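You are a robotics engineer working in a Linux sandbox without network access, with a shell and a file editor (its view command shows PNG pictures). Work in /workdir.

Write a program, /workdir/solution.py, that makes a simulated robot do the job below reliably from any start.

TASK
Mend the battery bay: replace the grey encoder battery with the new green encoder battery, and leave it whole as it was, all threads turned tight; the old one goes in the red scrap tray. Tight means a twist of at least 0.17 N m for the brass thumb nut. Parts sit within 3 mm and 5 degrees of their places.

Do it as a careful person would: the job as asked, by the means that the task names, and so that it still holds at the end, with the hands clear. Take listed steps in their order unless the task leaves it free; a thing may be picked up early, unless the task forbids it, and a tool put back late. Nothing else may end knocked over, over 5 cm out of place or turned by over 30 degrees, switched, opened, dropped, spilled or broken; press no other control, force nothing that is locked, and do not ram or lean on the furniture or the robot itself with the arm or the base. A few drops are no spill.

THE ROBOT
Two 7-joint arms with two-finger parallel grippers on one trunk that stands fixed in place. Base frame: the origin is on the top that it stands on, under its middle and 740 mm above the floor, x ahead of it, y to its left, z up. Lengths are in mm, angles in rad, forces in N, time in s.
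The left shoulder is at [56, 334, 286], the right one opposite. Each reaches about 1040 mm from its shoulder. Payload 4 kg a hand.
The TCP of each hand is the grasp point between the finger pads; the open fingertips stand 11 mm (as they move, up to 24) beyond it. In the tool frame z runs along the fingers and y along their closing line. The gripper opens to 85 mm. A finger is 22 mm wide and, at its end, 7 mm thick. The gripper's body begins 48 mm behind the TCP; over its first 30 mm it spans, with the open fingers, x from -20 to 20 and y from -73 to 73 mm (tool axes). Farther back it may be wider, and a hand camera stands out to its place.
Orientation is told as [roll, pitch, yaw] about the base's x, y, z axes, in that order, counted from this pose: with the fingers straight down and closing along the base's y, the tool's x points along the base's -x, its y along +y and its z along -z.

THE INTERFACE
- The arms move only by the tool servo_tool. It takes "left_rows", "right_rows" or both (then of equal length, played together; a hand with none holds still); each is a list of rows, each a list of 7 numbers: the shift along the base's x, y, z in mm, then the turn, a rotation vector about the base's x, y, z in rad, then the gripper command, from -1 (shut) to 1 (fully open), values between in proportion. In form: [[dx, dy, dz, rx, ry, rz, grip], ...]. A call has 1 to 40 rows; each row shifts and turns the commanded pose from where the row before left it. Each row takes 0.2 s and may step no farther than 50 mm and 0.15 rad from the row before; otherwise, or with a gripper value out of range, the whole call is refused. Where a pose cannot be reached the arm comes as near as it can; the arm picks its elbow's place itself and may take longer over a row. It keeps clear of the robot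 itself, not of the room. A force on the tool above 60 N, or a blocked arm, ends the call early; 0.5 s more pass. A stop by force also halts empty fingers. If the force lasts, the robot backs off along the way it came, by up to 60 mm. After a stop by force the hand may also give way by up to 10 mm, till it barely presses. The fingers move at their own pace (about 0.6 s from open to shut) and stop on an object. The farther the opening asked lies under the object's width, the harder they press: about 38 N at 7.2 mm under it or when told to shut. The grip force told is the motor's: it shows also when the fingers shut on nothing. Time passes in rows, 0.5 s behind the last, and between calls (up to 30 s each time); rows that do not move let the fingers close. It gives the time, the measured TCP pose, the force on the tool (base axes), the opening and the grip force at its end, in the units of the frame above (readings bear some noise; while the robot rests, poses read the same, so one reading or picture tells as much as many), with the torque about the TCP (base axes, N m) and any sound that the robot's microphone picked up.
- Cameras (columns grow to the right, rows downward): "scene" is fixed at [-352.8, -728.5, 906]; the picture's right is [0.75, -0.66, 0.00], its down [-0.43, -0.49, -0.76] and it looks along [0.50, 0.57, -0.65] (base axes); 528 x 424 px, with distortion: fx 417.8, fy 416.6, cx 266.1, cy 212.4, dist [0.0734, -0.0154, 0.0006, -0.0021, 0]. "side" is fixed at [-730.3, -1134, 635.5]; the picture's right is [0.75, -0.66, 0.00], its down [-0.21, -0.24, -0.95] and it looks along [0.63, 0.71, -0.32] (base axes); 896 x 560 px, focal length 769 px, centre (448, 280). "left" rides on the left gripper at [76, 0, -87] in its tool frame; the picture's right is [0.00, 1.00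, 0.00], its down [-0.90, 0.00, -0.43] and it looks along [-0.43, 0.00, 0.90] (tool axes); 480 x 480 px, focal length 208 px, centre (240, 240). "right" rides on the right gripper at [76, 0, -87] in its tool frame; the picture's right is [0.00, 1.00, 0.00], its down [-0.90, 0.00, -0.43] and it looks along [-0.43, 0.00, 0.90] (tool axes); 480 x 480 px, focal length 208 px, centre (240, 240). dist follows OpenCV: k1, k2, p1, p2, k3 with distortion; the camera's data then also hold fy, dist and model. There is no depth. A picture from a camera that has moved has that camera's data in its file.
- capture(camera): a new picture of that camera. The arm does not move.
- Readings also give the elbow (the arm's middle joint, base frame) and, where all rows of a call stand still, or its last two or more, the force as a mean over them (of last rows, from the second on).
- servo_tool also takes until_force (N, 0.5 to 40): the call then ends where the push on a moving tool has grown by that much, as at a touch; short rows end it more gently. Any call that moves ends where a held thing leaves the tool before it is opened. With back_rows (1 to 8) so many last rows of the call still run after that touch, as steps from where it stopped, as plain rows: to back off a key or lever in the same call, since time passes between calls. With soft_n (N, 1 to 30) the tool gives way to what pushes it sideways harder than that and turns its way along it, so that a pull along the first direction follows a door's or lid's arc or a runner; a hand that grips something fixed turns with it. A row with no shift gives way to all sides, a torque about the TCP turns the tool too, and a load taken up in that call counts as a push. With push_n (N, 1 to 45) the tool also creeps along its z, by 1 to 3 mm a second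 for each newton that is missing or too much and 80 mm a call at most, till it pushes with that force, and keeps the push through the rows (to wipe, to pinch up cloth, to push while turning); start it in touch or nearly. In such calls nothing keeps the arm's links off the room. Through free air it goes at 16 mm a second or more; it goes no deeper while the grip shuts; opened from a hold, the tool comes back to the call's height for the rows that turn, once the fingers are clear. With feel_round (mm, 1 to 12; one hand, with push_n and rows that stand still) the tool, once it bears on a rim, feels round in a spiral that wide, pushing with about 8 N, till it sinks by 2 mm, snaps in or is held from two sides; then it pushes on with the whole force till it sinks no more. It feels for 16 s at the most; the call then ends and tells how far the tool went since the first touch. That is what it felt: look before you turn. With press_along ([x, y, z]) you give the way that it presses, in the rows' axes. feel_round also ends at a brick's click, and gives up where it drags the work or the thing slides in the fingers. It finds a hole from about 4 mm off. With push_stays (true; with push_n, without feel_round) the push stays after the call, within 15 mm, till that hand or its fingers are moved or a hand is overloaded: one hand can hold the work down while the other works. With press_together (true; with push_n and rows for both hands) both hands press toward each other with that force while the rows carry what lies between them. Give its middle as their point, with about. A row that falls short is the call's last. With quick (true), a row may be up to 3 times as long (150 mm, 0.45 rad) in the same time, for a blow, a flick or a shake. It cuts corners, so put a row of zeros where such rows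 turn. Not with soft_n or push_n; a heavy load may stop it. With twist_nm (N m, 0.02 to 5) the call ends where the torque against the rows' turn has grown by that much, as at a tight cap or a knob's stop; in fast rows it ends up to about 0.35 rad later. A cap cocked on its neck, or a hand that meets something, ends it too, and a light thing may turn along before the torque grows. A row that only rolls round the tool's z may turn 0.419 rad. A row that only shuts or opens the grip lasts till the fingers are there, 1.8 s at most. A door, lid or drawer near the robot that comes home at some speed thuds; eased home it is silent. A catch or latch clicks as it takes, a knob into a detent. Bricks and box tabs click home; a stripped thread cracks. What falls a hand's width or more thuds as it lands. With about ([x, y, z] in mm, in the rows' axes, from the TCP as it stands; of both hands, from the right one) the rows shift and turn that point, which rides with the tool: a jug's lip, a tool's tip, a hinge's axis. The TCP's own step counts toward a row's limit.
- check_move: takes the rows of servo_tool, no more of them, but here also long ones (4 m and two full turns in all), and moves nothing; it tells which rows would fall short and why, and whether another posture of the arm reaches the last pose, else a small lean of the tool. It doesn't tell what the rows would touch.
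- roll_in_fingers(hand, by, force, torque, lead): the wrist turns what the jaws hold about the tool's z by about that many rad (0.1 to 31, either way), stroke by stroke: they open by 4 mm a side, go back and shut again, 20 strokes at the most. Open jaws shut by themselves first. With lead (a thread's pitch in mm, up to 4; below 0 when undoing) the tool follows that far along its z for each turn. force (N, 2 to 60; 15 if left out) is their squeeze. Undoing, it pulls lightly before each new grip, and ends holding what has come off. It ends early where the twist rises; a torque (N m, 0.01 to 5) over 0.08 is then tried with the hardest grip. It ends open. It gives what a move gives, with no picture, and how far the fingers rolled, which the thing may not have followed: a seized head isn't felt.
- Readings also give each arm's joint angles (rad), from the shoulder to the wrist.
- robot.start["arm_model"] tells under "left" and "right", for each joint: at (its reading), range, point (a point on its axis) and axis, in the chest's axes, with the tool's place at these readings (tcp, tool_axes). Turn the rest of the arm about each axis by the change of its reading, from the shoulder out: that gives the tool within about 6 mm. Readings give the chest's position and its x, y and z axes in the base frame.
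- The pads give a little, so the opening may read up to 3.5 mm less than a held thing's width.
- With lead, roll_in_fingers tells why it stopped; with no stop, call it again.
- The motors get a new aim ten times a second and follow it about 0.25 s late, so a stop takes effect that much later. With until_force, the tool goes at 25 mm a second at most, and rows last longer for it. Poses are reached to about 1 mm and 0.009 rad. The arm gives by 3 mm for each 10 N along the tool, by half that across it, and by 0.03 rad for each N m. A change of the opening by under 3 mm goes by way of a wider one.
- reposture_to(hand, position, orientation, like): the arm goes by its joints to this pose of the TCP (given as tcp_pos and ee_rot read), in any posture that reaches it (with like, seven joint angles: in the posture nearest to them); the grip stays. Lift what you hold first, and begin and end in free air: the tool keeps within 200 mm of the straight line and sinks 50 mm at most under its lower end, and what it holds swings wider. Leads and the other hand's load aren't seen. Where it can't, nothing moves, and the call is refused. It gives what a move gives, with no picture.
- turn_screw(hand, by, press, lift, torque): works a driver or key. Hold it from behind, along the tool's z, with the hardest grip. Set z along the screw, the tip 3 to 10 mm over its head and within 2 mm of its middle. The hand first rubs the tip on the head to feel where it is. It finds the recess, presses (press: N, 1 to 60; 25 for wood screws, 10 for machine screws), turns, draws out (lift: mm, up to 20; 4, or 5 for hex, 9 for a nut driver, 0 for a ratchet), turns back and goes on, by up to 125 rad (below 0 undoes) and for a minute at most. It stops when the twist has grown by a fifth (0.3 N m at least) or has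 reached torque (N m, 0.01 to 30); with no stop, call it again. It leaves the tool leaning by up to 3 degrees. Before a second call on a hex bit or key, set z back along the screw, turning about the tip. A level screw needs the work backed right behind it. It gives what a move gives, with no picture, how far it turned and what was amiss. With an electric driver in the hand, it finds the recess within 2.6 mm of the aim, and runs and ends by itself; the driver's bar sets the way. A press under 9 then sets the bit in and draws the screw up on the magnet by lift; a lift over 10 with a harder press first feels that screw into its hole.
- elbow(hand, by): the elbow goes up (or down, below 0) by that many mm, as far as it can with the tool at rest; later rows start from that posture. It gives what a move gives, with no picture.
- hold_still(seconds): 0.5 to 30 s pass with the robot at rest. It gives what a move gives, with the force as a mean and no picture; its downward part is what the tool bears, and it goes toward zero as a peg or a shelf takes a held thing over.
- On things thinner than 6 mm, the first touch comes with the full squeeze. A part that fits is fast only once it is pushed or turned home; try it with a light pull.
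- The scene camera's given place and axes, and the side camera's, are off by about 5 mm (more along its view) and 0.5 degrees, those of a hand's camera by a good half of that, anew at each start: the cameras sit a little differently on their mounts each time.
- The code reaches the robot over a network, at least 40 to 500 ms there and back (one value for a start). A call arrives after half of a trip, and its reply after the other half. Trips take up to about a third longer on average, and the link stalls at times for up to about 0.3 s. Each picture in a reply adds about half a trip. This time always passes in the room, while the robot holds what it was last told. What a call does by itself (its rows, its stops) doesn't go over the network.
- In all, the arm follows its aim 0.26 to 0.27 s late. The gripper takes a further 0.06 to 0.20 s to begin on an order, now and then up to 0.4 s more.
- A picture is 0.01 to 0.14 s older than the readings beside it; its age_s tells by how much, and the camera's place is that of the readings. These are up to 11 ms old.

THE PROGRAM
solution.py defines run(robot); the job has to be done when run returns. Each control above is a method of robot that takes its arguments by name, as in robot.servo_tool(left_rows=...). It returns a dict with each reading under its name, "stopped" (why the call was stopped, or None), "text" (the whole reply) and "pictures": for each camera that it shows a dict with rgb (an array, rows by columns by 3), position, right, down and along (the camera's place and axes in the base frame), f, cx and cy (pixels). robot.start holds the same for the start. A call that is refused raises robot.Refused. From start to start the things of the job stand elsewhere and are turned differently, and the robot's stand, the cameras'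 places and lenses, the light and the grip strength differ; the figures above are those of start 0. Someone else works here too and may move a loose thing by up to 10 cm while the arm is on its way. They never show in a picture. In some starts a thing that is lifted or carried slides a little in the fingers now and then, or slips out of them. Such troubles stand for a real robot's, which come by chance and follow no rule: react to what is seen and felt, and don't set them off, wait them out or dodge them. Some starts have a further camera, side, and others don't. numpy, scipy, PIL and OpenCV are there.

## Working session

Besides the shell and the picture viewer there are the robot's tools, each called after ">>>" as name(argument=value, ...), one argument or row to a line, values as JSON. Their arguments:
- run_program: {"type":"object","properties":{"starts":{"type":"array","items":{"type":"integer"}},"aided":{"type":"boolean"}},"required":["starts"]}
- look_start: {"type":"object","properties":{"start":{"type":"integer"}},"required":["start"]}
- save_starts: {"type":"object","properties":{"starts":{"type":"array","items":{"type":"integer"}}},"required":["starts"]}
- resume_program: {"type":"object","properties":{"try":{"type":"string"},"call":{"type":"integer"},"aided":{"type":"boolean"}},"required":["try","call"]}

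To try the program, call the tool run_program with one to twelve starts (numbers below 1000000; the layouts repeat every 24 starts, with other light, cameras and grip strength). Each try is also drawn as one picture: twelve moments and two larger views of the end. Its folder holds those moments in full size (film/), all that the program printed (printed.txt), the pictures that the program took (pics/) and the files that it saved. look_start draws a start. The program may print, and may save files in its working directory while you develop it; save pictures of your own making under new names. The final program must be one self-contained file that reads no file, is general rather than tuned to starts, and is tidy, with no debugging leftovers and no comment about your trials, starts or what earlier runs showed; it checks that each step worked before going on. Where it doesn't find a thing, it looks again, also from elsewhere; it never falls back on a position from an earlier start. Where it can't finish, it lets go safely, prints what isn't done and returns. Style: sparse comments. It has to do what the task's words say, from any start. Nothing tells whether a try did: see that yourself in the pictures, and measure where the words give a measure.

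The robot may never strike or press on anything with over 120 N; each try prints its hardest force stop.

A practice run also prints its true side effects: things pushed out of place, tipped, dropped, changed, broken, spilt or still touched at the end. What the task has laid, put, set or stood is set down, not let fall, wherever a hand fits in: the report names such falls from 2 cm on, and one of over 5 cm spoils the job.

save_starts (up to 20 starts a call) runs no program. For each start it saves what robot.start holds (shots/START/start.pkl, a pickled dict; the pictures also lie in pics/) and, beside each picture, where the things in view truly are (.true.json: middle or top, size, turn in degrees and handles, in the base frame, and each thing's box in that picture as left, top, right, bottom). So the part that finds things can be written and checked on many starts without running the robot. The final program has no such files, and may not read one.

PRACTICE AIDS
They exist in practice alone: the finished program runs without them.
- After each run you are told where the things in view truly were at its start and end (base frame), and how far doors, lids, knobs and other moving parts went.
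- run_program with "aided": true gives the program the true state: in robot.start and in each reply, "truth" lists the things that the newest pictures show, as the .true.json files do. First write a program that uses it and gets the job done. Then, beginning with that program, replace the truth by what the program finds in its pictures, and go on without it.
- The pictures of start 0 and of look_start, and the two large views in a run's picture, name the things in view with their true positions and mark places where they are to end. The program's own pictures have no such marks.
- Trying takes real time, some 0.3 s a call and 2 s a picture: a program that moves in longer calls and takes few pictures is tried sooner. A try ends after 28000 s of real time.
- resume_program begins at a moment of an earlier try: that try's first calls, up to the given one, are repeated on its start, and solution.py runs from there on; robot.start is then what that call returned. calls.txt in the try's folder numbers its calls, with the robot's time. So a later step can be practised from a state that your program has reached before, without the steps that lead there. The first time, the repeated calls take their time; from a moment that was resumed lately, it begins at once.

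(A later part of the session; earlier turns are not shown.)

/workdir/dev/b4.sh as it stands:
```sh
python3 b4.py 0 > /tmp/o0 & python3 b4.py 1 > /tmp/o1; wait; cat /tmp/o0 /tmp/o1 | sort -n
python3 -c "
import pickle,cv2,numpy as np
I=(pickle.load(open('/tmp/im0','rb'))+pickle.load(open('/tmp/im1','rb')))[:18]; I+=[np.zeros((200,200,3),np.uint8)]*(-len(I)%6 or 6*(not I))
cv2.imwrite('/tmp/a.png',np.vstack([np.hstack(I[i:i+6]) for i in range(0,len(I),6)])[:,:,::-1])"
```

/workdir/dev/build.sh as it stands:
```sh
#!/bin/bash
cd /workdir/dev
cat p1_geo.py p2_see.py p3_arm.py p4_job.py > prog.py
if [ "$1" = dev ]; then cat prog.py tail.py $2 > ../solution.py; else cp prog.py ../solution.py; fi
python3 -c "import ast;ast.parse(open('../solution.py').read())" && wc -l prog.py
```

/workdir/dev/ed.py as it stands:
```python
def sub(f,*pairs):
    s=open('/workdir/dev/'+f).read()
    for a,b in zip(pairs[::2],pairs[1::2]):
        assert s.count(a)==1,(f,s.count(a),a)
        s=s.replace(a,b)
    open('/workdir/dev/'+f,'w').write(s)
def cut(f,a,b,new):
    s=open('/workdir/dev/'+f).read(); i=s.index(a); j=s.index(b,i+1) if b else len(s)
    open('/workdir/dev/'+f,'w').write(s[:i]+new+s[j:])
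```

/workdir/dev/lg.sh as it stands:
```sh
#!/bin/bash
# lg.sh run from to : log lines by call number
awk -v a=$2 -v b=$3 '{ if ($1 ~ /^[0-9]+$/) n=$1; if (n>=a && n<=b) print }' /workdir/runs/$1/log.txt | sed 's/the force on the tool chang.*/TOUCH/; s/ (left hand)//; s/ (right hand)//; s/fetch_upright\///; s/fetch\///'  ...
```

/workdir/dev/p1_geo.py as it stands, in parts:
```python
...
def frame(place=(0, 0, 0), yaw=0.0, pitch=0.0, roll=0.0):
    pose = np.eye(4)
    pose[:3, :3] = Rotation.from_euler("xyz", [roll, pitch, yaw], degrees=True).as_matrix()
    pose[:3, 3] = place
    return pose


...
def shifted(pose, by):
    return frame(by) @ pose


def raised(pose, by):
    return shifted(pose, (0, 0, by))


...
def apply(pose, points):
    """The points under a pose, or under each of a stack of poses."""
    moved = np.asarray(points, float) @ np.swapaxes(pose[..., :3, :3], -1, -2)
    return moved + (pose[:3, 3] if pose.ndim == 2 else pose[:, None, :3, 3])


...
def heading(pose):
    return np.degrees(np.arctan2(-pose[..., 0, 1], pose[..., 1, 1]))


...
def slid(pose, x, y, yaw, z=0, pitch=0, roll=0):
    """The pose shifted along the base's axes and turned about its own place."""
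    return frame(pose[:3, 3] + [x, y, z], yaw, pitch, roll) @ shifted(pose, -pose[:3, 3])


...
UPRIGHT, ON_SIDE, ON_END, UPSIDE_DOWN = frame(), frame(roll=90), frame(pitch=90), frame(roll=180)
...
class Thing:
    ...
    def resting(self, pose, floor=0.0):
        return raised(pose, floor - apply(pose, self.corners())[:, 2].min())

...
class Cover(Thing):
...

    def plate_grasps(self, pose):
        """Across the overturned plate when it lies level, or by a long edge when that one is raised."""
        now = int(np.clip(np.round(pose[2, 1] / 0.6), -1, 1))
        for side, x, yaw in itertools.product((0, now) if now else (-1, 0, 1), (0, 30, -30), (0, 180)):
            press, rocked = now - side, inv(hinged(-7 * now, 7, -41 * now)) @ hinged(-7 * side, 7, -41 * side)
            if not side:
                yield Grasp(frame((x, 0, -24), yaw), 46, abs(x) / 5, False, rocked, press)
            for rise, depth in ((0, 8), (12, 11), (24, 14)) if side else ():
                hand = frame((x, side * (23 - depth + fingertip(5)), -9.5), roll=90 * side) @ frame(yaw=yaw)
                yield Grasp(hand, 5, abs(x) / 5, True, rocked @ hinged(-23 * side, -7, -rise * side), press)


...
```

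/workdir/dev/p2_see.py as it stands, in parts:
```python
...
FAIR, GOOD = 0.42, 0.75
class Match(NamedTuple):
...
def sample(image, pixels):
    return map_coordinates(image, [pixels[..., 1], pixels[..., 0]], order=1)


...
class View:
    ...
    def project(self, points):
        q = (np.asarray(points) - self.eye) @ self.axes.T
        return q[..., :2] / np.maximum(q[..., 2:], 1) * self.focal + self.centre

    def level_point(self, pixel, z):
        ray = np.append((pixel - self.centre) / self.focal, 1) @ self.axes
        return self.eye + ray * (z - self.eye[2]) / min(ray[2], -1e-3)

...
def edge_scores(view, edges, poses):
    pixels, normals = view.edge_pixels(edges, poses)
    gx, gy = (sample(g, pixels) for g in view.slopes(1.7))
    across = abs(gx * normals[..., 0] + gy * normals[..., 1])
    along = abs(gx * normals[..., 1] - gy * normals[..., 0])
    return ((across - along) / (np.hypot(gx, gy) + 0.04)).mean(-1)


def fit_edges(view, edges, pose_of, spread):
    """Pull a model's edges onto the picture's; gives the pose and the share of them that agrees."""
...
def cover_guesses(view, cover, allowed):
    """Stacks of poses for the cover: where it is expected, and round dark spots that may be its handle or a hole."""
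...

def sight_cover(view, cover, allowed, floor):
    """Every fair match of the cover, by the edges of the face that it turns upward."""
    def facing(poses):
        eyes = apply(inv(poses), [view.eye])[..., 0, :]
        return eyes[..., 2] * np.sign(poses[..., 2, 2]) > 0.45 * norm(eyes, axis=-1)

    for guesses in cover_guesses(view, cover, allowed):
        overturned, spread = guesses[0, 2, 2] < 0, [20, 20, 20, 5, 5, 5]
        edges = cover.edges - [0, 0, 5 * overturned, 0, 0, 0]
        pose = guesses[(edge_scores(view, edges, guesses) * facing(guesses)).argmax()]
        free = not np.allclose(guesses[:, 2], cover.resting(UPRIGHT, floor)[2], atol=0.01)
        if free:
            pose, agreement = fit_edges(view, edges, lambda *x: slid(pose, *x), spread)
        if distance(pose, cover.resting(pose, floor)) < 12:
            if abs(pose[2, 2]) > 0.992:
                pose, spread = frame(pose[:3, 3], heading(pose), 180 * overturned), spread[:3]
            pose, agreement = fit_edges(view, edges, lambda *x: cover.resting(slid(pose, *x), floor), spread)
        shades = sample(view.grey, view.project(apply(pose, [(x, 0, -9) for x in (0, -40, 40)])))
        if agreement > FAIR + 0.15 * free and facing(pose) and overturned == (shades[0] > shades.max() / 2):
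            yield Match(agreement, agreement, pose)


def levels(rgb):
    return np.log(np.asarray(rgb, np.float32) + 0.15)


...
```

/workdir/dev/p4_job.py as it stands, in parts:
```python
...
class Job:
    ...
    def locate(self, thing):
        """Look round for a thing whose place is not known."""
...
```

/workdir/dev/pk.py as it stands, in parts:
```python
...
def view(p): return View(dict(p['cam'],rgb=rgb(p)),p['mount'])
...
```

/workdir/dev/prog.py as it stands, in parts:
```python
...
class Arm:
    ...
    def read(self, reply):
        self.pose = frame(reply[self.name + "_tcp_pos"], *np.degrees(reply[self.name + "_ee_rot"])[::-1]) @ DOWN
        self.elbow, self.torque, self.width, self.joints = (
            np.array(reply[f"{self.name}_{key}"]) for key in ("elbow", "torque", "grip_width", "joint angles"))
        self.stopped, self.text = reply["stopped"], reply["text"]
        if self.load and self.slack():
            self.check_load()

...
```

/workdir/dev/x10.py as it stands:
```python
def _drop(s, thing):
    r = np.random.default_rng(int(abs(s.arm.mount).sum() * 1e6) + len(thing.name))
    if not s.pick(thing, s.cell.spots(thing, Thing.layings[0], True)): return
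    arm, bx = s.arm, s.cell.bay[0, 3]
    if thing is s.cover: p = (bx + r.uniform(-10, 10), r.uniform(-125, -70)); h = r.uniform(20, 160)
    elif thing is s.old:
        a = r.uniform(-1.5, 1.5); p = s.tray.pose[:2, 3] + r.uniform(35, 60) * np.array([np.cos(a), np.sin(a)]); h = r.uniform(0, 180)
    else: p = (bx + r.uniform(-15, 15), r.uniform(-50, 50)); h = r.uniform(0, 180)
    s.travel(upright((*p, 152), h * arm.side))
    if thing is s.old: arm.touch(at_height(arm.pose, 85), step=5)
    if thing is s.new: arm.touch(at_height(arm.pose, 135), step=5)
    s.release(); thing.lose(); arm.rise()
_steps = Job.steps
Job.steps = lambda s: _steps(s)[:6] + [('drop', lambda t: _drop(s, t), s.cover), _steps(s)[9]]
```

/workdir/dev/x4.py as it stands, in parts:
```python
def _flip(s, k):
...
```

```bash
cd /workdir/dev; for r in 0 5 7 15 18 19 1 10; do echo "== $r"; grep -E "fit_cover.*PIC|sight cover|Setback" ../runs/029_start$r/log.txt | sed -n '/fit_cover/,$p' | sed -E 's/^([0-9]+) [^ ]*\/([a-z_]+)\/look PIC.*(cov\[[^ ]*).*/\1 \2 \3/; s/ PIC.*//; s/ +sight cover//' | tr -s ' ' | paste -sd' ' | sed -E 's/s ([0-9]+ )/s\n\1/g' | cut -c1-150 | head -9; done; grep -c "fallen" ../solution.py; grep -n "_drop" ../runs/029_start0/log.txt | tail -8 | cut -c1-150
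```

```text
== 0
209 look_round cov[89,-129,15]y-30.0t13  1.0 [ 88.6 -129.1 16.5] -29.9 up [0. 0.2 1. ] 4.3s
213 confirm cov[89,-129,15]y-30.0t14  0.96 [ 88.6 -129.5 17. ] -30.5 up [0. 0.2 1. ] 8.3s
215 confirm cov[89,-129,15]y-30.0t14  0.76 [ 89.3 -128. 14.9] -30.5 up [0. 0.1 1. ] 6.1s
235 leave_seated cov[115,1,87]y-90.0t0  0.71 [115.5 0.2 89. ] -90.6 up [0. 0. 1.] 4.1s
== 5
197 look_round cov[145,-105,47]y-66.0t37  0.0 4.5s
199 look_round cov[131,-154,15]y-51.0t12  0.93 [ 131.1 -152.6 16.3] -51.7 up [0. 0.2 1. ] 4.7s
203 confirm cov[131,-154,15]y-51.0t12  0.99 [ 130.8 -153.2 16.1] -51.8 up [0. 0.2 1. ] 7.5s
205 confirm cov[131,-154,15]y-51.0t12  0.86 [ 131.5 -153.9 15.9] -51.7 up [0. 0.2 1. ] 8.4s
221 leave_seated cov[166,0,87]y-90.0t0  0.78 [165.6 0.6 89. ] -90.5 up [0. 0. 1.] 7.1s
== 7
213 look_round cov[89,-140,10]y-20.0t0  0.82 [ 87.8 -140.1 12. ] -19.7 up [0. 0. 1.] 7.8s
216 confirm cov[89,-140,10]y-20.0t0  0.89 [ 88.4 -140.5 12. ] -20.1 up [0. 0. 1.] 4.6s
218 confirm cov[89,-140,10]y-20.0t0  0.66 [ 88.2 -139.6 12. ] -19.7 up [0. 0. 1.] 5.9s
239 leave_seated cov[115,0,87]y-89.0t0  0.76 [114.6 -0.7 89. ] -89.4 up [0. 0. 1.] 3.8s
== 15
197 look_round cov[162,-134,15]y-151.0t5  0.74 [ 162.2 -133.6 16.4] -151.3 up [0. 0. 1.] 5.4s
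200 look_round cov[162,-134,15]y-151.0t6  0.7 [ 162. -132.5 12. ] -151.0 up [0. 0. 1.] 7.4s
202 look_round cov[162,-134,15]y-151.0t6  0.78 [ 161.5 -132.4 14.1] -152.4 up [ 0. -0.1 1. ] 6.3s
207 confirm cov[162,-134,15]y-151.0t6  0.5 [ 164.4 -134. 12. ] -151.8 up [0. 0. 1.] 4.9s
209 confirm cov[162,-134,15]y-151.0t6  0.54 [ 163.3 -134.4 12. ] -153.1 up [0. 0. 1.] 2.3s
225 set_down cov[61,-181,127]y-173.0t0 230 set_down cov[104,-177,10]y-173.0t0  0.75 [ 104.1 -177.2 12. ] -173.1 up [0. 0. 1.] 5.0s
236 confirm cov[104,-177,10]y-173.0t0  0.64 [ 102.7 -177.4 9. ] -173.2 up [-0.2 0. 1. ] 5.5s
238 confirm cov[37,-189,10]y-172.0t0  0.0 4.5s ## Setback: the cover is not where it was
240 look_round cov[37,-189,10]y-172.0t0  0.59 [ 38.5 -188.4 12. ] -172.9 up [0. 0. 1.] 6.1s
== 18
199 look_round cov[178,-121,10]y179.0t0  0.72 [ 178.1 -121.7 12. ] 178.8 up [0. 0. 1.] 4.5s
202 look_round cov[178,-121,10]y179.0t0  0.65 [ 177.9 -121.7 12. ] 178.8 up [0. 0. 1.] 7.1s
204 look_round cov[178,-121,10]y179.0t0  0.72 [ 177.9 -120.4 12. ] 179.2 up [0. 0. 1.] 6.4s
207 look_round cov[178,-121,10]y179.0t0  0.97 [ 178.6 -120.6 12. ] 178.9 up [0. 0. 1.] 7.0s
210 confirm cov[178,-121,10]y179.0t0  0.76 [ 178.6 -121.5 12. ] 179.1 up [0. 0. 1.] 4.0s
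212 confirm cov[178,-121,10]y179.0t0  0.54 [ 178.6 -121.7 12. ] 178.7 up [0. 0. 1.] 5.8s
227 leave_seated cov[165,0,87]y-91.0t0  0.68 [165.2 -0.3 89. ] -90.6 up [0. 0. 1.] 6.2s
== 19
231 look_round cov[177,-216,12]y47.0t139  0.7 [ 172. -213. 10.9] -132.6 up [ 0.1 -0.4 -0.9] 5.9s
234 look_round cov[177,-216,12]y47.0t139  0.0 3.9s
236 look_round cov[177,-216,12]y47.0t139  0.0 7.6s
239 look_round cov[177,-216,12]y47.0t139  0.0 6.0s
241 look_round cov[177,-216,12]y47.0t139  0.0 5.1s
243 look_round cov[177,-216,12]y47.0t139  0.68 [ 173.1 -213.6 10.2] -132.2 up [ 0. -0.6 -0.8] 3.8s
245 look_round cov[177,-216,12]y47.0t139  0.0 4.3s
248 look_round cov[177,-216,12]y47.0t139  0.0 5.0s
252 look_round cov[177,-216,12]y47.0t139  0.82 [ 178.9 -218. 10.1] -133.7 up [-0.1 -0.4 -0.9] 6.1s
== 1
200 look_round cov[21,-136,10]y-84.0t0  0.93 [ 21. -136.1 12. ] -83.7 up [0. 0. 1.] 3.9s
202 confirm cov[21,-136,10]y-84.0t0  0.77 [ 21.2 -136.5 12. ] -84.3 up [0. 0. 1.] 5.3s
204 confirm cov[21,-136,10]y-84.0t0  0.6 [ 21.1 -136.2 12. ] -84.0 up [0. 0. 1.] 6.5s
217 leave_seated cov[115,1,87]y-90.0t0  0.74 [ 1.148e+02 -1.000e-01 8.900e+01] -90.1 up [0. 0. 1.] 4.4s
== 10
202 look_round cov[116,-148,12]y175.0t139  0.8 [ 115.8 -145.5 9.9] -5.4 up [ 0. 0.7 -0.8] 7.3s
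223 set_down cov[25,-166,124]y-110.0t56 ## Setback: something on the bench has been moved 232 set_down cov[49,-129,118]y140.0t68 237 set_down cov[52,-
244 confirm cov[52,-126,10]y139.0t0  0.68 [ 51.7 -126.4 12. ] 138.8 up [0. 0. 1.] 5.1s
246 confirm cov[52,-126,10]y139.0t0  0.62 [ 51.6 -126.1 12. ] 138.6 up [0. 0. 1.] 8.8s
262 leave_seated cov[115,1,87]y-90.0t0  0.68 [114.9 0.5 89. ] -90.7 up [0. 0. 1.] 5.3s
11
229:201 t470 L <lambda>/_drop/pick/take/descend/touch p 115.5,-0.3,109.0 r 0.1,0.1,89.8 q -0.1,0.0,0.6,0.1 e97 F 0.0,-1.0,-0.2 T 0.04,-0.01,-0.04 w 27
230:202 t471 L <lambda>/_drop/pick/take/descend/move p 115.5,-0.3,107.8 r 0.1,0.1,89.8 q -0.1,0.0,0.6,0.1 e98 F 0.6,-0.8,0.1 T 0.00,0.00,0.02 w 27.1 
231:203 t472 L <lambda>/_drop/pick/take/grip p 115.4,-0.1,107.8 r 0.2,0.0,89.8 q -0.1,0.0,0.6,0.1 e98 F 1.5,-0.5,-0.5 T 0.02,-0.02,0.02 w 13.8 
232:204 t474 L <lambda>/_drop/pick/take/lift/touch p 116.3,0.6,131.2 r 0.1,0.1,89.8 q -0.1,0.0,0.7,0.1 e95 F 0.1,0.3,-0.7 T 0.02,-0.02,-0.02 w 13.8 
233:205 t476 L <lambda>/_drop/pick/take/lift/grip p 116.3,0.6,130.9 r 0.1,0.1,89.8 q -0.1,0.0,0.7,0.1 e95 F -0.3,0.0,-0.5 T -0.02,0.02,0.01 w 13.8 
234:206 t477 L <lambda>/_drop/pick/take/lift/rise/move p 116.2,0.9,152.1 r 0.1,0.1,89.8 q -0.1,0.0,0.8,0.1 e93 F -0.3,0.1,-1.3 T 0.04,0.00,-0.02 w 13.
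235:207 t479 L <lambda>/_drop/travel/glide/move p 111.1,-94.3,151.7 r 0.0,0.0,91.0 q -0.0,0.0,0.9,0.1 e94 F 0.9,-0.1,-0.7 T 0.02,0.03,-0.01 w 13.8 
236:208 t480 L <lambda>/_drop/release/grip p 110.9,-94.4,152.0 r -0.2,0.1,91.0 q -0.0,0.0,0.9,0.1 e93 F -0.3,-0.2,-0.1 T 0.03,0.02,0.02 w 27.4 
```

```bash
cd /workdir/dev; ./lg.sh 029_start19 252 305 400 | grep -v -E "REFUSED|glide|tuck" | sed -E 's/ q [^ ]* / /; s/ T [^ ]* / /; s/ [a-z_]+(\/[a-z_<>]+)*\/([a-z_]+\/[a-z_]+) / \2 /; s/ (gre|bra|red|scr)\[[^ ]*//g' | cut -c1-150; echo; ./lg.sh 029_start10 200 238 400 | grep -v -E "REFUSED|glide|tuck" | sed -E 's/ q [^ ]* / /; s/ T [^ ]* / /; s/ [a-z_]+(\/[a-z_<>]+)*\/([a-z_]+\/[a-z_]+) / \2 /; s/ (red|scr)\[[^ ]*//g' | cut -c1-170
```

```text
252 look_round/look PIC cov[177,-216,12]y47.0t139
     sight cover 0.82 [ 178.9 -218.    10.1] -133.7 up [-0.1 -0.4 -0.9] 6.1s
253 t615 L travel/swing p 224.7,-250.3,201.0 r 0.1,0.0,179.8 e147 F 0.1,-0.5,0.3 w 27.9 
255 t622 L walk/swing p 214.4,330.2,419.8 r -0.1,0.1,-90.0 e-93 F -0.2,0.1,0.0 w 27.9 
256 t626 L walk/swing p 180.1,520.3,410.1 r -0.2,0.0,-44.8 e8 F 0.1,0.1,0.1 w 27.9 
257 t628 L walk/swing p 149.6,740.3,400.4 r -0.1,0.1,-0.3 e81 F -0.3,0.4,0.1 w 27.9 
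258 t630 R walk/swing p 180.0,-519.2,409.6 r -0.2,0.2,44.9 e4 F 0.3,-0.3,0.1 w 85.2 
259 t633 R walk/swing p 215.3,-329.4,419.7 r 0.1,0.2,90.0 e-94 F 0.6,-0.2,0.7 w 85.2 
260 t637 R walk/swing p 165.0,-120.1,340.1 r 0.2,0.0,180.0 e33 F -0.1,0.2,0.6 w 85.2 
261 t638 R take/grip p 165.0,-120.2,340.1 r 0.2,0.0,179.9 e33 F 0.3,0.4,0.5 w 55.1 
263 t652 R travel/swing p 165.3,-0.5,151.9 r 0.0,-0.1,37.2 e112 F -0.7,0.4,-0.1 w 55.1 
269 t661 R descend/move p 178.6,-172.9,66.9 r -43.0,3.2,47.8 e32 F -0.4,-0.5,0.7 w 55.1 
270 t662 R descend/move p 181.0,-173.8,66.3 r -42.9,3.2,47.9 e31 F 0.4,0.9,-0.6 w 55.1 
271 t664 R descend/touch p 191.4,-187.2,48.4 r -42.9,3.2,47.4 e34 F 0.2,0.3,-0.1 w 55.1 
272 t665 R descend/move p 191.5,-185.6,48.7 r -42.8,3.2,47.4 e35 F 1.2,0.3,0.0 w 55.1 
273 t666 R take/grip p 191.7,-186.0,48.2 r -42.3,3.0,47.5 e36 F -0.5,-0.4,-0.1 w 5.0 
274 t667 R lift/grip p 191.8,-185.9,48.7 r -42.3,3.0,47.5 e39 F 0.3,0.0,0.4 w 5.0 
275 t669 R rise/move p 157.0,-150.1,152.9 r -42.5,2.9,47.6 e42 F 1.0,0.1,-1.4 w 5.0 
281 t682 R travel/swing p 163.9,0.3,151.8 r -0.6,-0.2,-90.0 e109 F -5.1,-1.2,0.2 w 5.6 
285 set_down/look PIC cov[165,175,116]y-92.0t69
     sight green battery 0.0 0.5s
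     sight scrap tray 0.93 [ 62.7 150.2  12.5] -84.5 up [0. 0. 1.] 0.0s
286 t687 R set_down/move p 155.1,146.0,86.5 r 22.2,0.1,-90.6 e30 F -0.9,-0.3,0.6 w 4.9 
287 t691 R set_down/touch p 165.7,146.3,57.8 r 21.9,0.3,-90.5 e34 F -1.0,-0.4,0.4 w 5.1 STOP row 18: TOUCH
288 t692 R release/grip p 165.0,145.5,57.4 r 21.9,0.3,-90.3 e32 F -0.2,-0.5,0.1 w 54.7 
289 t694 R rise/move p 139.7,146.0,152.5 r 21.8,0.4,-90.2 e33 F 0.2,-0.1,0.5 w 54.7 
290 set_down/look PIC cov[169,177,10]y-90.0t0
     sight cover 0.7 [169.6 178.7  12. ] -90.2 up [0. 0. 1.] 4.7s
291 t700 R take/grip p 139.9,145.9,152.2 r 21.9,0.3,-90.3 e33 F 0.2,-0.3,0.3 w 26.9 
296 confirm/look PIC cov[169,177,10]y-90.0t0
     sight cover 0.89 [169.9 177.1  12. ] -90.2 up [0. 0. 1.] 5.1s
297 t713 R take/move p 168.4,178.2,71.2 r 0.1,0.0,-90.4 e143 F 0.0,-1.1,0.5 w 26.9 
298 confirm/look PIC cov[169,177,10]y-90.0t0
     sight cover 0.59 [169.7 179.   16.4] -90.1 up [0.2 0.  1. ] 4.1s
## Setback: the cover is not where it was
299 t719 R rise/move p 169.7,178.7,150.7 r 0.1,0.1,-90.4 e132 F 0.1,-0.5,0.3 w 26.9 
302 confirm/look PIC cov[169,177,10]y-90.0t0
     sight cover 0.84 [170.  176.5  12. ] -90.0 up [0. 0. 1.] 3.5s
## Setback: the cover is not where it was

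201 t472 L <lambda>/_drop/release/grip p 112.0,-93.7,151.3 r 0.0,0.0,23.4 e94 F 0.8,0.1,1.0 w 27.6 
202 look_round/look PIC cov[116,-148,12]y175.0t139 gre[125,-191,13]y-15.0t0 bra[130,-224,8]y154.0t0 bra[52,-194,8]y-111.0t0 gre[115,0,63]y-90.0t0
     sight cover 0.8 [ 115.8 -145.5    9.9] -5.4 up [ 0.   0.7 -0.8] 7.3s
203 t486 L take/grip p 112.0,-93.7,151.3 r 0.0,0.0,23.4 e94 F 0.2,-0.4,0.0 w 55.7 
204 t494 L travel/swing p 112.3,-93.5,151.0 r 0.1,-0.1,174.6 e87 F -0.5,-0.2,0.8 w 55.7 
208 t502 L descend/move p 86.2,-132.0,73.8 r 25.3,-0.1,174.5 e129 F 0.0,0.1,0.0 w 55.7 
209 t504 L descend/touch p 86.7,-143.6,51.6 r 25.0,-0.5,175.0 e130 F 0.1,0.2,0.5 w 55.7 
210 t505 L descend/move p 85.9,-142.4,52.5 r 25.3,-0.1,174.5 e131 F 0.7,0.5,0.0 w 55.7 
211 t506 L take/grip p 86.1,-144.7,55.2 r 25.6,0.3,174.5 e128 F -0.1,-1.7,3.4 w 5.0 
212 t508 L lift/grip p 86.3,-144.6,55.3 r 25.7,0.2,174.4 e131 F -0.6,-0.3,3.7 w 5.0 
213 t510 L rise/move p 87.9,-113.4,149.7 r 25.3,0.0,174.5 e98 F 0.5,-0.3,0.1 w 4.7 
214 t510 L rise/move p 88.9,-115.2,150.9 r 25.6,0.2,174.5 e100 F -0.4,0.0,-0.5 w 4.7 
218 t518 L travel/swing p 105.2,-139.8,152.2 r 0.1,-0.2,-119.6 e82 F -0.2,-0.1,-0.6 w 4.7 
223 set_down/look PIC cov[25,-166,124]y-110.0t56 gre[125,-197,13]y-5.0t0 bra[130,-224,8]y153.0t0 bra[52,-194,8]y-111.0t0 gre[115,0,63]y-90.0t0
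     sight green battery 0.92 [ 123.5 -198.    12.5] -5.0 up [0. 0. 1.] 0.0s
     sight scrap tray 0.0 0.0s
## Setback: something on the bench has been moved
228 t537 L travel/swing p 13.8,-125.6,151.8 r 0.1,0.0,139.8 e46 F 1.1,0.0,-2.1 w 4.7 
232 set_down/look PIC cov[49,-129,118]y140.0t68 gre[125,-197,13]y-5.0t0 bra[130,-224,8]y153.0t0 bra[52,-194,8]y-111.0t0 gre[115,0,63]y-90.0t0
     sight green battery 0.98 [ 123.5 -196.4   12.5] -4.7 up [0. 0. 1.] 0.0s
     sight scrap tray 0.0 0.0s
233 t541 L set_down/move p 23.0,-115.3,87.2 r -21.9,-0.1,139.6 e-8 F -0.9,-0.3,-0.4 w 4.7 
234 t545 L set_down/touch p 28.0,-107.9,57.6 r -21.9,0.4,139.6 e-6 F -0.4,-0.2,0.2 w 4.7 STOP row 18: TOUCH
235 t547 L release/grip p 28.0,-107.9,57.6 r -21.9,0.4,139.6 e-6 F 0.0,0.0,0.1 w 55.5 
236 t548 L rise/move p 12.3,-126.8,153.7 r -21.8,0.4,139.5 e-1 F 0.1,-0.5,-0.4 w 55.5 
237 set_down/look PIC cov[52,-126,10]y139.0t0 gre[125,-197,13]y-5.0t0 bra[130,-224,8]y153.0t0 bra[52,-194,8]y-111.0t0 gre[115,0,63]y-90.0t0
     sight cover 0.76 [  51.3 -125.2   12. ] 138.6 up [0. 0. 1.] 2.4s
238 t552 L take/grip p 12.5,-126.9,153.2 r -21.9,0.4,139.6 e-2 F -0.1,0.4,0.5 w 27.5 
```

```bash
cd /workdir/dev; export OMP_NUM_THREADS=1; python3 - <<'E'
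from ed import *
cut('p2_see.py','def sight_cover(','def levels(','''def cover_fits(view, cover, edges, pose, floor, free):
    """The cover fitted as it would rest on the floor and, if it is free to, also as propped on something."""
    spread = [20, 20, 20, 5, 5, 5]
    if free:
        pose, agreement = fit_edges(view, edges, lambda *x: slid(pose, *x), spread)
        if pose[2, 3] < cover.resting(pose, floor)[2, 3] + 12:
            pose, agreement = fit_edges(view, edges, lambda *x: cover.resting(slid(pose, *x), floor), spread)
        yield Match(agreement - 0.1, agreement, pose)
        rest = cover.resting(cover.settled(pose), floor)
        middle, seen = apply(rest, edges[:, :3].mean(0)), view.project(apply(pose, edges[:, :3].mean(0)))
        pose = shifted(rest, view.level_point(seen, middle[2]) - middle)
    pose, agreement = fit_edges(view, edges, lambda *x: slid(pose, *x), spread[:3])
    yield Match(agreement, agreement, pose)


def sight_cover(view, cover, allowed, floor):
    """Every fair match of the cover, by the edges of the face that it turns upward."""
    def facing(poses):
        eyes = apply(inv(poses), [view.eye])[..., 0, :]
        return eyes[..., 2] * np.sign(poses[..., 2, 2]) > 0.45 * norm(eyes, axis=-1)

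    for guesses in cover_guesses(view, cover, allowed):
        overturned, free = guesses[0, 2, 2] < 0, not np.allclose(guesses[:, 2], cover.resting(UPRIGHT, floor)[2])
        edges = cover.edges - [0, 0, 5 * overturned, 0, 0, 0]
        guess = guesses[(edge_scores(view, edges, guesses) * facing(guesses)).argmax()]
        for match in cover_fits(view, cover, edges, guess, floor, free):
            shades = sample(view.grey, view.project(apply(match.pose, [(x, 0, -9) for x in (0, -40, 40)])))
            handle_shows = shades[0] < shades.max() / 2
            if match.agreement > FAIR + 0.15 * free and facing(match.pose) and handle_shows != overturned:
                yield match


''')
sub('p1_geo.py','''    def plate_grasps(self, pose):
        """Across the overturned plate when it lies level, or by a long edge when that one is raised."""
        now = int(np.clip(np.round(pose[2, 1] / 0.6), -1, 1))
''','''    def raised_side(self, pose):
        return int(np.clip(np.round(pose[2, 1] / 0.6), -1, 1))

    def settled(self, pose):
        """The nearest attitude in which it rests; overturned, it lies level on the handle or rocked to one side."""
        turns = (180, -41 * self.raised_side(pose)) if pose[2, 2] < 0 else ()
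        return frame(pose[:3, 3], heading(pose), *turns)

    def plate_grasps(self, pose):
        """Across the overturned plate when it lies level, or by a long edge when that one is raised."""
        now = self.raised_side(pose)
''')
s=open('x10.py').read()
s=s[:s.index('_steps = Job')]+'''def _flip(s, t):
    for _ in range(4):
        s.locate(t)
        if t.pose[2, 2] < 0: return
        _drop(s, t)
_steps = Job.steps
Job.steps = lambda s: _steps(s)[:6] + [('drop', lambda t: _flip(s, t), s.cover), _steps(s)[9]]
'''
s=s.replace("len(thing.name))","len(_LOG))").replace("r.uniform(-125, -70)); h = r.uniform(20, 160)","r.uniform(-100, -80)); h = r.choice([20, 160]) + r.uniform(-25, 25)")
open('x10.py','w').write(s)
E
./build.sh dev x10.py; timeout 560 bash b4.sh | cut -c1-220
```

```text
1705 prog.py
0 t180 z10 [] [0.68 e2 t180] [0.91 e1 t180] [0.70 e2 t180] [0.71 e3 t175] [0.95 e1 t180] [0.88 e1 t180] 4s
3 t180 z10 [0.70 e3 t180 F0.42] [0.82 e3 t180] [0.61 e2 t178] [0.62 e4 t180] [0.80 e1 t180] [0.89 e2 t180] [0.93 e1 t180] 6s
6 t180 z10 [0.78 e1 t180] [0.84 e1 t180 F0.43] [0.65 e3 t180] [0.82 e1 t180] [0.78 e1 t180] [] [] 4s
9 t0 z10 [0.93 e2 t0] [0.96 e2 t0] [0.75 e2 t0 F0.43] [0.87 e1 t0] [0.91 e1 t0 F0.57] [0.71 e7 t6] [0.62 e1 t0 F0.74] 6s
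12 t139 z12 [0.75 e1 t139] [0.76 e3 t133] [0.72 e1 t139] [] [] [] [0.91 e2 t139] 5s
15 t75 z25 [] [] [] [] [] [] [] 5s
18 t175 z10 [0.95 e2 t180] [0.97 e2 t180] [0.88 e2 t180] [0.73 e1 t180 F0.63] [0.69 e1 t180] [0.84 e2 t174] [] 6s
21 t174 z10 [0.75 e2 t180 F0.47] [0.71 e2 t180 F0.52] [0.82 e2 t173] [0.61 e1 t180 F0.45] [0.80 e2 t180 F0.42] [0.97 e1 t180 F0.44] [0.86 e2 t173] 6s
24 t139 z12 [0.88 e1 t139] [0.74 e1 t139] [0.87 e2 t139] [0.80 e1 t139] [F0.58] [] [] [0.63 e2 t139] 5s
25 t180 z10 [] [] [0.85 e1 t180] [0.79 e2 t180] [0.88 e1 t180] [0.86 e2 t180] [0.75 e2 t180] [0.80 e2 t180] 6s
```

>>> run_program(
  starts=[0,1,10,2,8,5,11,6],
  aided=true,
)

```text
start 0: the program ran to its end; ended at 579 s after 225 calls; force stops 0; side effects: none; picture: runs/030_start0/film.png
truly, at the start (base frame, mm): battery cover middle [115.0, 0.0, 87.0], turned -90.0 degrees; green encoder battery middle [43.0, -235.0, 13.0], turned -67.0 degrees; brass thumb nut middle [115.0, 56.0, 90.0], turned -90.0 degrees; brass thumb nut middle [115.0, -56.0, 90.0], turned -90.0 degrees; grey encoder battery middle [115.0, 0.0, 63.0], turned -90.0 degrees; gripper leaflet middle [214.0, -690.0, 133.0], turned -90.0 degrees; carton leaflet middle [234.0, 910.0, 133.0], turned -90.0 degrees; red tape gun middle [-86.0, 644.0, 29.0], turned 10.0 degrees
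truly, at the end (base frame, mm): battery cover middle [47.0, -192.0, 10.0], turned 33.0 degrees; green encoder battery middle [41.0, -261.0, 13.0], turned -74.0 degrees; brass thumb nut middle [178.0, -256.0, 8.0], turned 94.0 degrees; brass thumb nut middle [133.0, -208.0, 8.0], turned 94.0 degrees; grey encoder battery middle [115.0, 0.0, 63.0], turned -90.0 degrees; gripper leaflet middle [214.0, -690.0, 133.0], turned -90.0 degrees; carton leaflet middle [234.0, 910.0, 133.0], turned -90.0 degrees; red tape gun middle [-86.0, 644.0, 29.0], turned 10.0 degrees
Setback: the cover had to be rocked before it can be taken
Stopped: the overturned cover cannot be reached. Not done: refit the cover.

start 1: the program ran to its end; ended at 704 s after 289 calls; force stops 0; side effects: none; picture: runs/030_start1/film.png
truly, at the start (base frame, mm): battery cover middle [115.0, 0.0, 87.0], turned -90.0 degrees; green encoder battery middle [7.0, -244.0, 13.0], turned -95.0 degrees; brass thumb nut middle [115.0, 56.0, 90.0], turned -90.0 degrees; brass thumb nut middle [115.0, -56.0, 90.0], turned -90.0 degrees; grey encoder battery middle [115.0, 0.0, 63.0], turned -90.0 degrees; red scrap tray top [47.0, 183.0, 4.0], turned -103.0 degrees; gripper leaflet middle [214.0, -690.0, 133.0], turned -90.0 degrees; carton leaflet middle [234.0, 910.0, 133.0], turned -90.0 degrees; red tape gun middle [-86.0, 644.0, 29.0], turned 10.0 degrees
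truly, at the end (base frame, mm): battery cover middle [116.0, 0.0, 87.0], turned -90.0 degrees; green encoder battery middle [7.0, -244.0, 13.0], turned -95.0 degrees; brass thumb nut middle [179.0, -259.0, 8.0], turned 87.0 degrees; brass thumb nut middle [138.0, -217.0, 8.0], turned 109.0 degrees; grey encoder battery middle [115.0, 0.0, 63.0], turned -90.0 degrees; red scrap tray top [47.0, 183.0, 4.0], turned -103.0 degrees; gripper leaflet middle [214.0, -690.0, 133.0], turned -90.0 degrees; carton leaflet middle [234.0, 910.0, 133.0], turned -90.0 degrees; red tape gun middle [-86.0, 644.0, 29.0], turned 10.0 degrees
Setback: the cover is not where it was
Setback: the left hand fell short of its goal
Setback: the left hand fell short of its goal
The battery bay is mended.

start 10: the program ran to its end; ended at 552 s after 227 calls; force stops 0; side effects: none; picture: runs/030_start10/film.png
truly, at the start (base frame, mm): battery cover middle [115.0, 0.0, 87.0], turned -90.0 degrees; green encoder battery middle [129.0, -183.0, 13.0], turned 0.0 degrees; brass thumb nut middle [115.0, 56.0, 90.0], turned -90.0 degrees; brass thumb nut middle [115.0, -56.0, 90.0], turned -90.0 degrees; grey encoder battery middle [115.0, 0.0, 63.0], turned -90.0 degrees; red scrap tray top [15.0, 188.0, 4.0], turned -91.0 degrees; gripper leaflet middle [214.0, -690.0, 133.0], turned -90.0 degrees; carton leaflet middle [234.0, 910.0, 133.0], turned -90.0 degrees; red tape gun middle [-86.0, 644.0, 29.0], turned 10.0 degrees
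truly, at the end (base frame, mm): battery cover middle [94.0, -153.0, 10.0], turned -180.0 degrees; green encoder battery middle [127.0, -197.0, 13.0], turned 13.0 degrees; brass thumb nut middle [134.0, -225.0, 8.0], turned 155.0 degrees; brass thumb nut middle [53.0, -193.0, 8.0], turned -114.0 degrees; grey encoder battery middle [115.0, 0.0, 63.0], turned -90.0 degrees; red scrap tray top [15.0, 188.0, 4.0], turned -91.0 degrees; gripper leaflet middle [214.0, -690.0, 133.0], turned -90.0 degrees; carton leaflet middle [234.0, 910.0, 133.0], turned -90.0 degrees; red tape gun middle [-86.0, 644.0, 29.0], turned 10.0 degrees
Setback: the cover had to be rocked before it can be taken
Stopped: the overturned cover cannot be reached. Not done: refit the cover.

start 2: the program ran to its end; ended at 719 s after 287 calls; force stops 0; side effects: none; picture: runs/030_start2/film.png
truly, at the start (base frame, mm): battery cover middle [115.0, 0.0, 87.0], turned -90.0 degrees; green encoder battery middle [51.0, -114.0, 13.0], turned 137.0 degrees; brass thumb nut middle [115.0, 56.0, 90.0], turned -90.0 degrees; brass thumb nut middle [115.0, -56.0, 90.0], turned -90.0 degrees; grey encoder battery middle [115.0, 0.0, 63.0], turned -90.0 degrees; red scrap tray top [102.0, 207.0, 4.0], turned -85.0 degrees; gripper leaflet middle [214.0, -690.0, 133.0], turned -90.0 degrees; carton leaflet middle [234.0, 910.0, 133.0], turned -90.0 degrees; red tape gun middle [-86.0, 644.0, 29.0], turned 10.0 degrees
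truly, at the end (base frame, mm): battery cover middle [34.0, -274.0, 10.0], turned 39.0 degrees; green encoder battery middle [27.0, -121.0, 13.0], turned 103.0 degrees; brass thumb nut middle [36.0, -160.0, 8.0], turned -19.0 degrees; brass thumb nut middle [142.0, -233.0, 8.0], turned -25.0 degrees; grey encoder battery middle [115.0, 0.0, 63.0], turned -90.0 degrees; red scrap tray top [102.0, 207.0, 4.0], turned -85.0 degrees; gripper leaflet middle [214.0, -690.0, 133.0], turned -90.0 degrees; carton leaflet middle [234.0, 910.0, 133.0], turned -90.0 degrees; red tape gun middle [-86.0, 644.0, 29.0], turned 10.0 degrees
Setback: the cover had to be rocked before it can be taken
Setback: something on the bench has been moved
Setback: the cover is not where it was
Setback: the left thumb nut is not where it was
Stopped: there is no room to handle the cover. Not done: refit the cover.

start 8: the program ran to its end; ended at 479 s after 208 calls; force stops 0; side effects: none; picture: runs/030_start8/film.png
truly, at the start (base frame, mm): battery cover middle [115.0, 0.0, 87.0], turned -90.0 degrees; green encoder battery middle [77.0, -146.0, 13.0], turned 113.0 degrees; brass thumb nut middle [115.0, 56.0, 90.0], turned -90.0 degrees; brass thumb nut middle [115.0, -56.0, 90.0], turned -90.0 degrees; grey encoder battery middle [115.0, 0.0, 63.0], turned -90.0 degrees; red scrap tray top [43.0, 182.0, 4.0], turned -66.0 degrees; gripper leaflet middle [214.0, -690.0, 133.0], turned -90.0 degrees; carton leaflet middle [234.0, 910.0, 133.0], turned -90.0 degrees; red tape gun middle [-86.0, 644.0, 29.0], turned 10.0 degrees
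truly, at the end (base frame, mm): battery cover middle [121.0, -143.0, 13.0], turned -41.0 degrees; green encoder battery middle [63.0, -153.0, 13.0], turned 108.0 degrees; brass thumb nut middle [129.0, -198.0, 8.0], turned 33.0 degrees; brass thumb nut middle [131.0, -126.0, 8.0], turned -24.0 degrees; grey encoder battery middle [115.0, 0.0, 63.0], turned -90.0 degrees; red scrap tray top [43.0, 182.0, 4.0], turned -66.0 degrees; gripper leaflet middle [214.0, -690.0, 133.0], turned -90.0 degrees; carton leaflet middle [234.0, 910.0, 133.0], turned -90.0 degrees; red tape gun middle [-86.0, 644.0, 29.0], turned 10.0 degrees
Stopped: the overturned cover cannot be reached. Not done: refit the cover.

start 5: the program ran to its end; ended at 484 s after 203 calls; force stops 0; side effects: none; picture: runs/030_start5/film.png
truly, at the start (base frame, mm): battery cover middle [165.0, 0.0, 87.0], turned -90.0 degrees; green encoder battery middle [52.0, -230.0, 13.0], turned 96.0 degrees; brass thumb nut middle [165.0, 56.0, 90.0], turned -90.0 degrees; brass thumb nut middle [165.0, -56.0, 90.0], turned -90.0 degrees; grey encoder battery middle [165.0, 0.0, 63.0], turned -90.0 degrees; red scrap tray top [153.0, 198.0, 4.0], turned -74.0 degrees; gripper leaflet middle [264.0, -690.0, 133.0], turned -90.0 degrees; battery leaflet middle [311.0, -79.0, 128.0], turned -91.0 degrees; jaw sensor middle [55.0, -540.0, 14.0], turned -90.0 degrees; blue air fitting middle [60.0, -470.0, 13.0], turned -90.0 degrees; scrap tray middle [153.0, 198.0, 13.0], turned -74.0 degrees; spacer bush middle [-15.0, -540.0, 8.0], turned -180.0 degrees; knurled nut middle [-10.0, -470.0, 8.0], turned -90.0 degrees; sliding jaw middle [-85.0, -543.0, 19.0], turned 90.0 degrees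; gripper finger middle [-85.0, -471.0, 26.0], turned 90.0 degrees
truly, at the end (base frame, mm): battery cover middle [128.0, -224.0, 10.0], turned 141.0 degrees; green encoder battery middle [51.0, -232.0, 13.0], turned 98.0 degrees; brass thumb nut middle [38.0, -96.0, 8.0], turned 33.0 degrees; brass thumb nut middle [92.0, -289.0, 12.0], turned 155.0 degrees; grey encoder battery middle [165.0, 0.0, 63.0], turned -90.0 degrees; red scrap tray top [153.0, 198.0, 4.0], turned -74.0 degrees; gripper leaflet middle [264.0, -690.0, 133.0], turned -90.0 degrees; carton leaflet middle [284.0, 910.0, 133.0], turned -90.0 degrees; red tape gun middle [-36.0, 644.0, 29.0], turned 10.0 degrees; brown carton back top flap middle [4.0, 870.0, 11.0], turned to 0.0 degrees (shut 90.0, open 0.0); jaw sensor middle [55.0, -540.0, 14.0], turned -90.0 degrees
truly, parts that move: brown carton back top flap turns from 90 (shut) to 0 (open) degrees: 0 at the start, 0 to 0 on the way, 0 at the end
Stopped: the overturned cover cannot be reached. Not done: refit the cover.

start 11: the program ran to its end; ended at 868 s after 326 calls; force stops 0; side effects: none; picture: runs/030_start11/film.png
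truly, at the start (base frame, mm): battery cover middle [115.0, 0.0, 87.0], turned -90.0 degrees; green encoder battery middle [42.0, -136.0, 13.0], turned -105.0 degrees; brass thumb nut middle [115.0, 56.0, 90.0], turned -90.0 degrees; brass thumb nut middle [115.0, -56.0, 90.0], turned -90.0 degrees; grey encoder battery middle [115.0, 0.0, 63.0], turned -90.0 degrees; red scrap tray top [31.0, 165.0, 4.0], turned -61.0 degrees; gripper leaflet middle [214.0, -690.0, 133.0], turned -90.0 degrees; carton leaflet middle [234.0, 910.0, 133.0], turned -90.0 degrees; red tape gun middle [-86.0, 644.0, 29.0], turned 10.0 degrees
truly, at the end (base frame, mm): battery cover middle [115.0, -1.0, 87.0], turned -90.0 degrees; green encoder battery middle [39.0, -134.0, 13.0], turned -104.0 degrees; brass thumb nut middle [116.0, -110.0, 8.0], turned 1.0 degrees; brass thumb nut middle [68.0, -165.0, 11.0], turned 133.0 degrees; grey encoder battery middle [115.0, 0.0, 63.0], turned -90.0 degrees; red scrap tray top [31.0, 165.0, 4.0], turned -61.0 degrees; gripper leaflet middle [214.0, -690.0, 133.0], turned -90.0 degrees; carton leaflet middle [234.0, 910.0, 133.0], turned -90.0 degrees; red tape gun middle [-86.0, 644.0, 29.0], turned 10.0 degrees
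Setback: the cover had to be rocked before it can be taken
Setback: the cover had to be rocked before it can be taken
Setback: the cover had to be rocked before it can be taken
Setback: the cover had to be rocked before it can be taken
Setback: the cover slipped out of the fingers
The battery bay is mended.

start 6: the program ran to its end; ended at 674 s after 279 calls; force stops 0; side effects: none; picture: runs/030_start6/film.png
truly, at the start (base frame, mm): battery cover middle [115.0, 0.0, 87.0], turned -90.0 degrees; green encoder battery middle [155.0, -125.0, 13.0], turned 76.0 degrees; brass thumb nut middle [115.0, 56.0, 90.0], turned -90.0 degrees; brass thumb nut middle [115.0, -56.0, 90.0], turned -90.0 degrees; grey encoder battery middle [115.0, 0.0, 63.0], turned -90.0 degrees; red scrap tray top [21.0, 170.0, 4.0], turned -118.0 degrees; gripper leaflet middle [214.0, -690.0, 133.0], turned -90.0 degrees; carton leaflet middle [234.0, 910.0, 133.0], turned -90.0 degrees; red tape gun middle [-86.0, 644.0, 29.0], turned 10.0 degrees
truly, at the end (base frame, mm): battery cover middle [115.0, 1.0, 87.0], turned -90.0 degrees; green encoder battery middle [156.0, -124.0, 13.0], turned 75.0 degrees; brass thumb nut middle [163.0, -225.0, 8.0], turned -82.0 degrees; brass thumb nut middle [62.0, -150.0, 11.0], turned 41.0 degrees; grey encoder battery middle [115.0, 0.0, 63.0], turned -90.0 degrees; red scrap tray top [21.0, 170.0, 4.0], turned -118.0 degrees; gripper leaflet middle [214.0, -690.0, 133.0], turned -90.0 degrees; carton leaflet middle [234.0, 910.0, 133.0], turned -90.0 degrees; red tape gun middle [-86.0, 644.0, 29.0], turned 10.0 degrees
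Setback: the fingers met something on their way down
The battery bay is mended.
```

```bash
cd /workdir/dev; for r in 0 10 2 11; do echo "== $r"; grep -B1 -A4 -E "rock/touch" ../runs/030_start$r/log.txt | grep -v -E "rise|Setb" | sed -E 's/ q [^ ]* / /; s/ T [^ ]* / /; s/ [a-z_]+(\/[a-z_<>]+)*\/([a-z_]+\/[a-z_]+) / \2 /; s/ (red|scr)\[[^ ]*//g; s/ gre.115.*//' | cut -c1-150; n=$(grep -n "rock/" ../runs/030_start$r/log.txt | head -1 | cut -d: -f1); head -$n ../runs/030_start$r/log.txt | grep -E "PIC|sight cover" | tail -2 | sed -E 's/.*(cov\[[^ ]*).*/before \1/'; done; for r in 8 5; do grep -B3 "Stopped" ../runs/030_start$r/log.txt | grep -E "PIC|sight" | sed 's/.*PIC//' | cut -c1-150; done
```

```text
== 0
217 t542 L descend/touch p 55.8,-202.7,60.0 r 0.2,-0.2,-57.4 e81 F 0.1,0.0,0.7 w 0.0 
218 t545 L rock/touch p 62.5,-213.4,45.8 r -0.3,-0.3,-57.4 e84 F 0.1,0.2,0.3 w 0.0 
220 look_round/look PIC cov[47,-192,10]y33.0t180 gre[41,-261,13]y-74.0t0 bra[178,-256,8]y94.0t0 bra[133,-208,8]y94.0t0
     sight cover 0.9 [  47.6 -191.4    7. ] -147.3 up [ 0.  0. -1.] 5.4s
before cov[48,-193,12]y33.0t139
     sight cover 0.91 [  50.7 -194.6    9.9] -147.3 up [ 0.   0.7 -0.8] 5.9s
== 10
218 t518 L descend/move p 96.1,-163.5,63.2 r 0.2,-0.1,78.9 e99 F -0.2,0.5,0.2 w 0.0 
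219 t521 L rock/touch p 92.5,-177.9,48.0 r 0.2,-0.1,78.9 e98 F 0.0,-0.4,-0.1 w 0.0 
221 look_round/look PIC cov[94,-153,10]y-180.0t180 gre[127,-197,13]y13.0t0 bra[134,-225,8]y155.0t0 bra[53,-193,8]y-114.0t0
     sight cover 0.88 [  94.  -153.9    7. ] 0.0 up [ 0.  0. -1.] 5.8s
before cov[96,-153,12]y168.0t139
     sight cover 0.79 [  96.9 -156.2   12.8] -10.9 up [ 0.  -0.7 -0.7] 6.2s
== 2
226 t576 L descend/move p 101.8,-218.6,45.9 r 0.3,-0.2,-139.0 e88 F -0.5,0.1,0.4 w 0.2 
227 t579 L rock/touch p 90.2,-228.7,31.8 r -0.4,0.2,-139.0 e84 F -0.4,0.3,0.5 w 0.2 
before cov[119,-205,11]y131.0t177
     sight cover 0.86 [ 119.  -203.8    7.5] 131.0 up [ 0.  0. -1.] 5.1s
== 11
218 t535 L descend/move p 125.1,-166.9,63.4 r -0.1,-0.1,-96.0 e86 F -0.5,-0.6,-0.1 w 0.0 
219 t539 L rock/touch p 123.5,-179.8,50.3 r -0.1,-0.2,-95.5 e71 F -0.4,0.6,0.1 w 0.0 
221 look_round/look PIC cov[126,-159,10]y175.0t177 gre[41,-136,13]y-104.0t0 bra[116,-111,8]y1.0t0 bra[81,-175,8]y91.0t0
     sight cover 0.8 [ 125.8 -158.     7. ] -5.5 up [ 0.  0. -1.] 9.0s
--
228 t580 L descend/move p 123.4,-181.0,45.3 r 0.2,0.2,-5.4 e111 F 0.5,-0.4,-0.5 w 0.0 
229 t584 L rock/touch p 123.0,-199.5,39.0 r -0.8,-0.1,-5.2 e112 F 0.9,-3.6,11.7 w 0.0 
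232 look_round/look PIC cov[122,-155,12]y-174.0t173 gre[39,-135,13]y-104.0t0 bra[116,-111,8]y1.0t0 bra[80,-171,8]y96.0t0
--
243 t625 L descend/move p 120.9,-132.5,46.5 r 0.0,0.0,-173.3 e103 F -0.4,0.9,-0.8 w 0.0 
244 t628 L rock/touch p 119.8,-120.8,39.9 r 0.6,-0.2,-173.7 e101 F 1.2,0.1,13.9 w 0.0 
247 look_round/look PIC cov[122,-161,12]y-176.0t171 gre[39,-134,13]y-104.0t0 bra[116,-110,8]y1.0t0 bra[80,-171,8]y96.0t0
--
255 t658 L descend/move p 123.8,-183.0,43.3 r -0.1,-0.1,92.9 e111 F -1.5,0.1,5.1 w 0.0 
256 t662 L rock/touch p 126.0,-195.7,24.2 r -0.2,-0.3,92.9 e108 F -0.9,-0.4,0.5 w 0.0 
258 look_round/look PIC cov[121,-160,12]y-167.0t139 gre[39,-134,13]y-104.0t0 bra[116,-110,8]y1.0t0 bra[78,-165,11]y99.0t41
     sight cover 0.7 [ 121.  -158.     9.9] 13.0 up [ 0.   0.7 -0.8] 8.3s
before cov[126,-158,12]y176.0t139
     sight cover 0.76 [ 125.8 -159.3   13.2] -5.8 up [ 0.  -0.7 -0.7] 3.8s
 cov[121,-143,13]y-41.0t170 gre[63,-153,13]y108.0t0 bra[129,-198,8]y33.0t0 bra[131,-126,8]y-24.0t0 gre[115,0,63]y-90.0t0 red[43,182,4]y-66.0tNone scr[
     sight cover 0.99 [ 119.7 -141.8    9.1] -40.9 up [ 0.1  0.  -1. ] 6.8s
 cov[128,-224,10]y141.0t180 gre[51,-232,13]y98.0t0 bra[38,-96,8]y33.0t0 bra[92,-289,12]y155.0t90 gre[165,0,63]y-90.0t0 red[153,198,4]y-74.0tNone scr[1
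     sight cover 0.88 [ 128.4 -223.1    7. ] -39.2 up [ 0.  0. -1.] 4.0s
```

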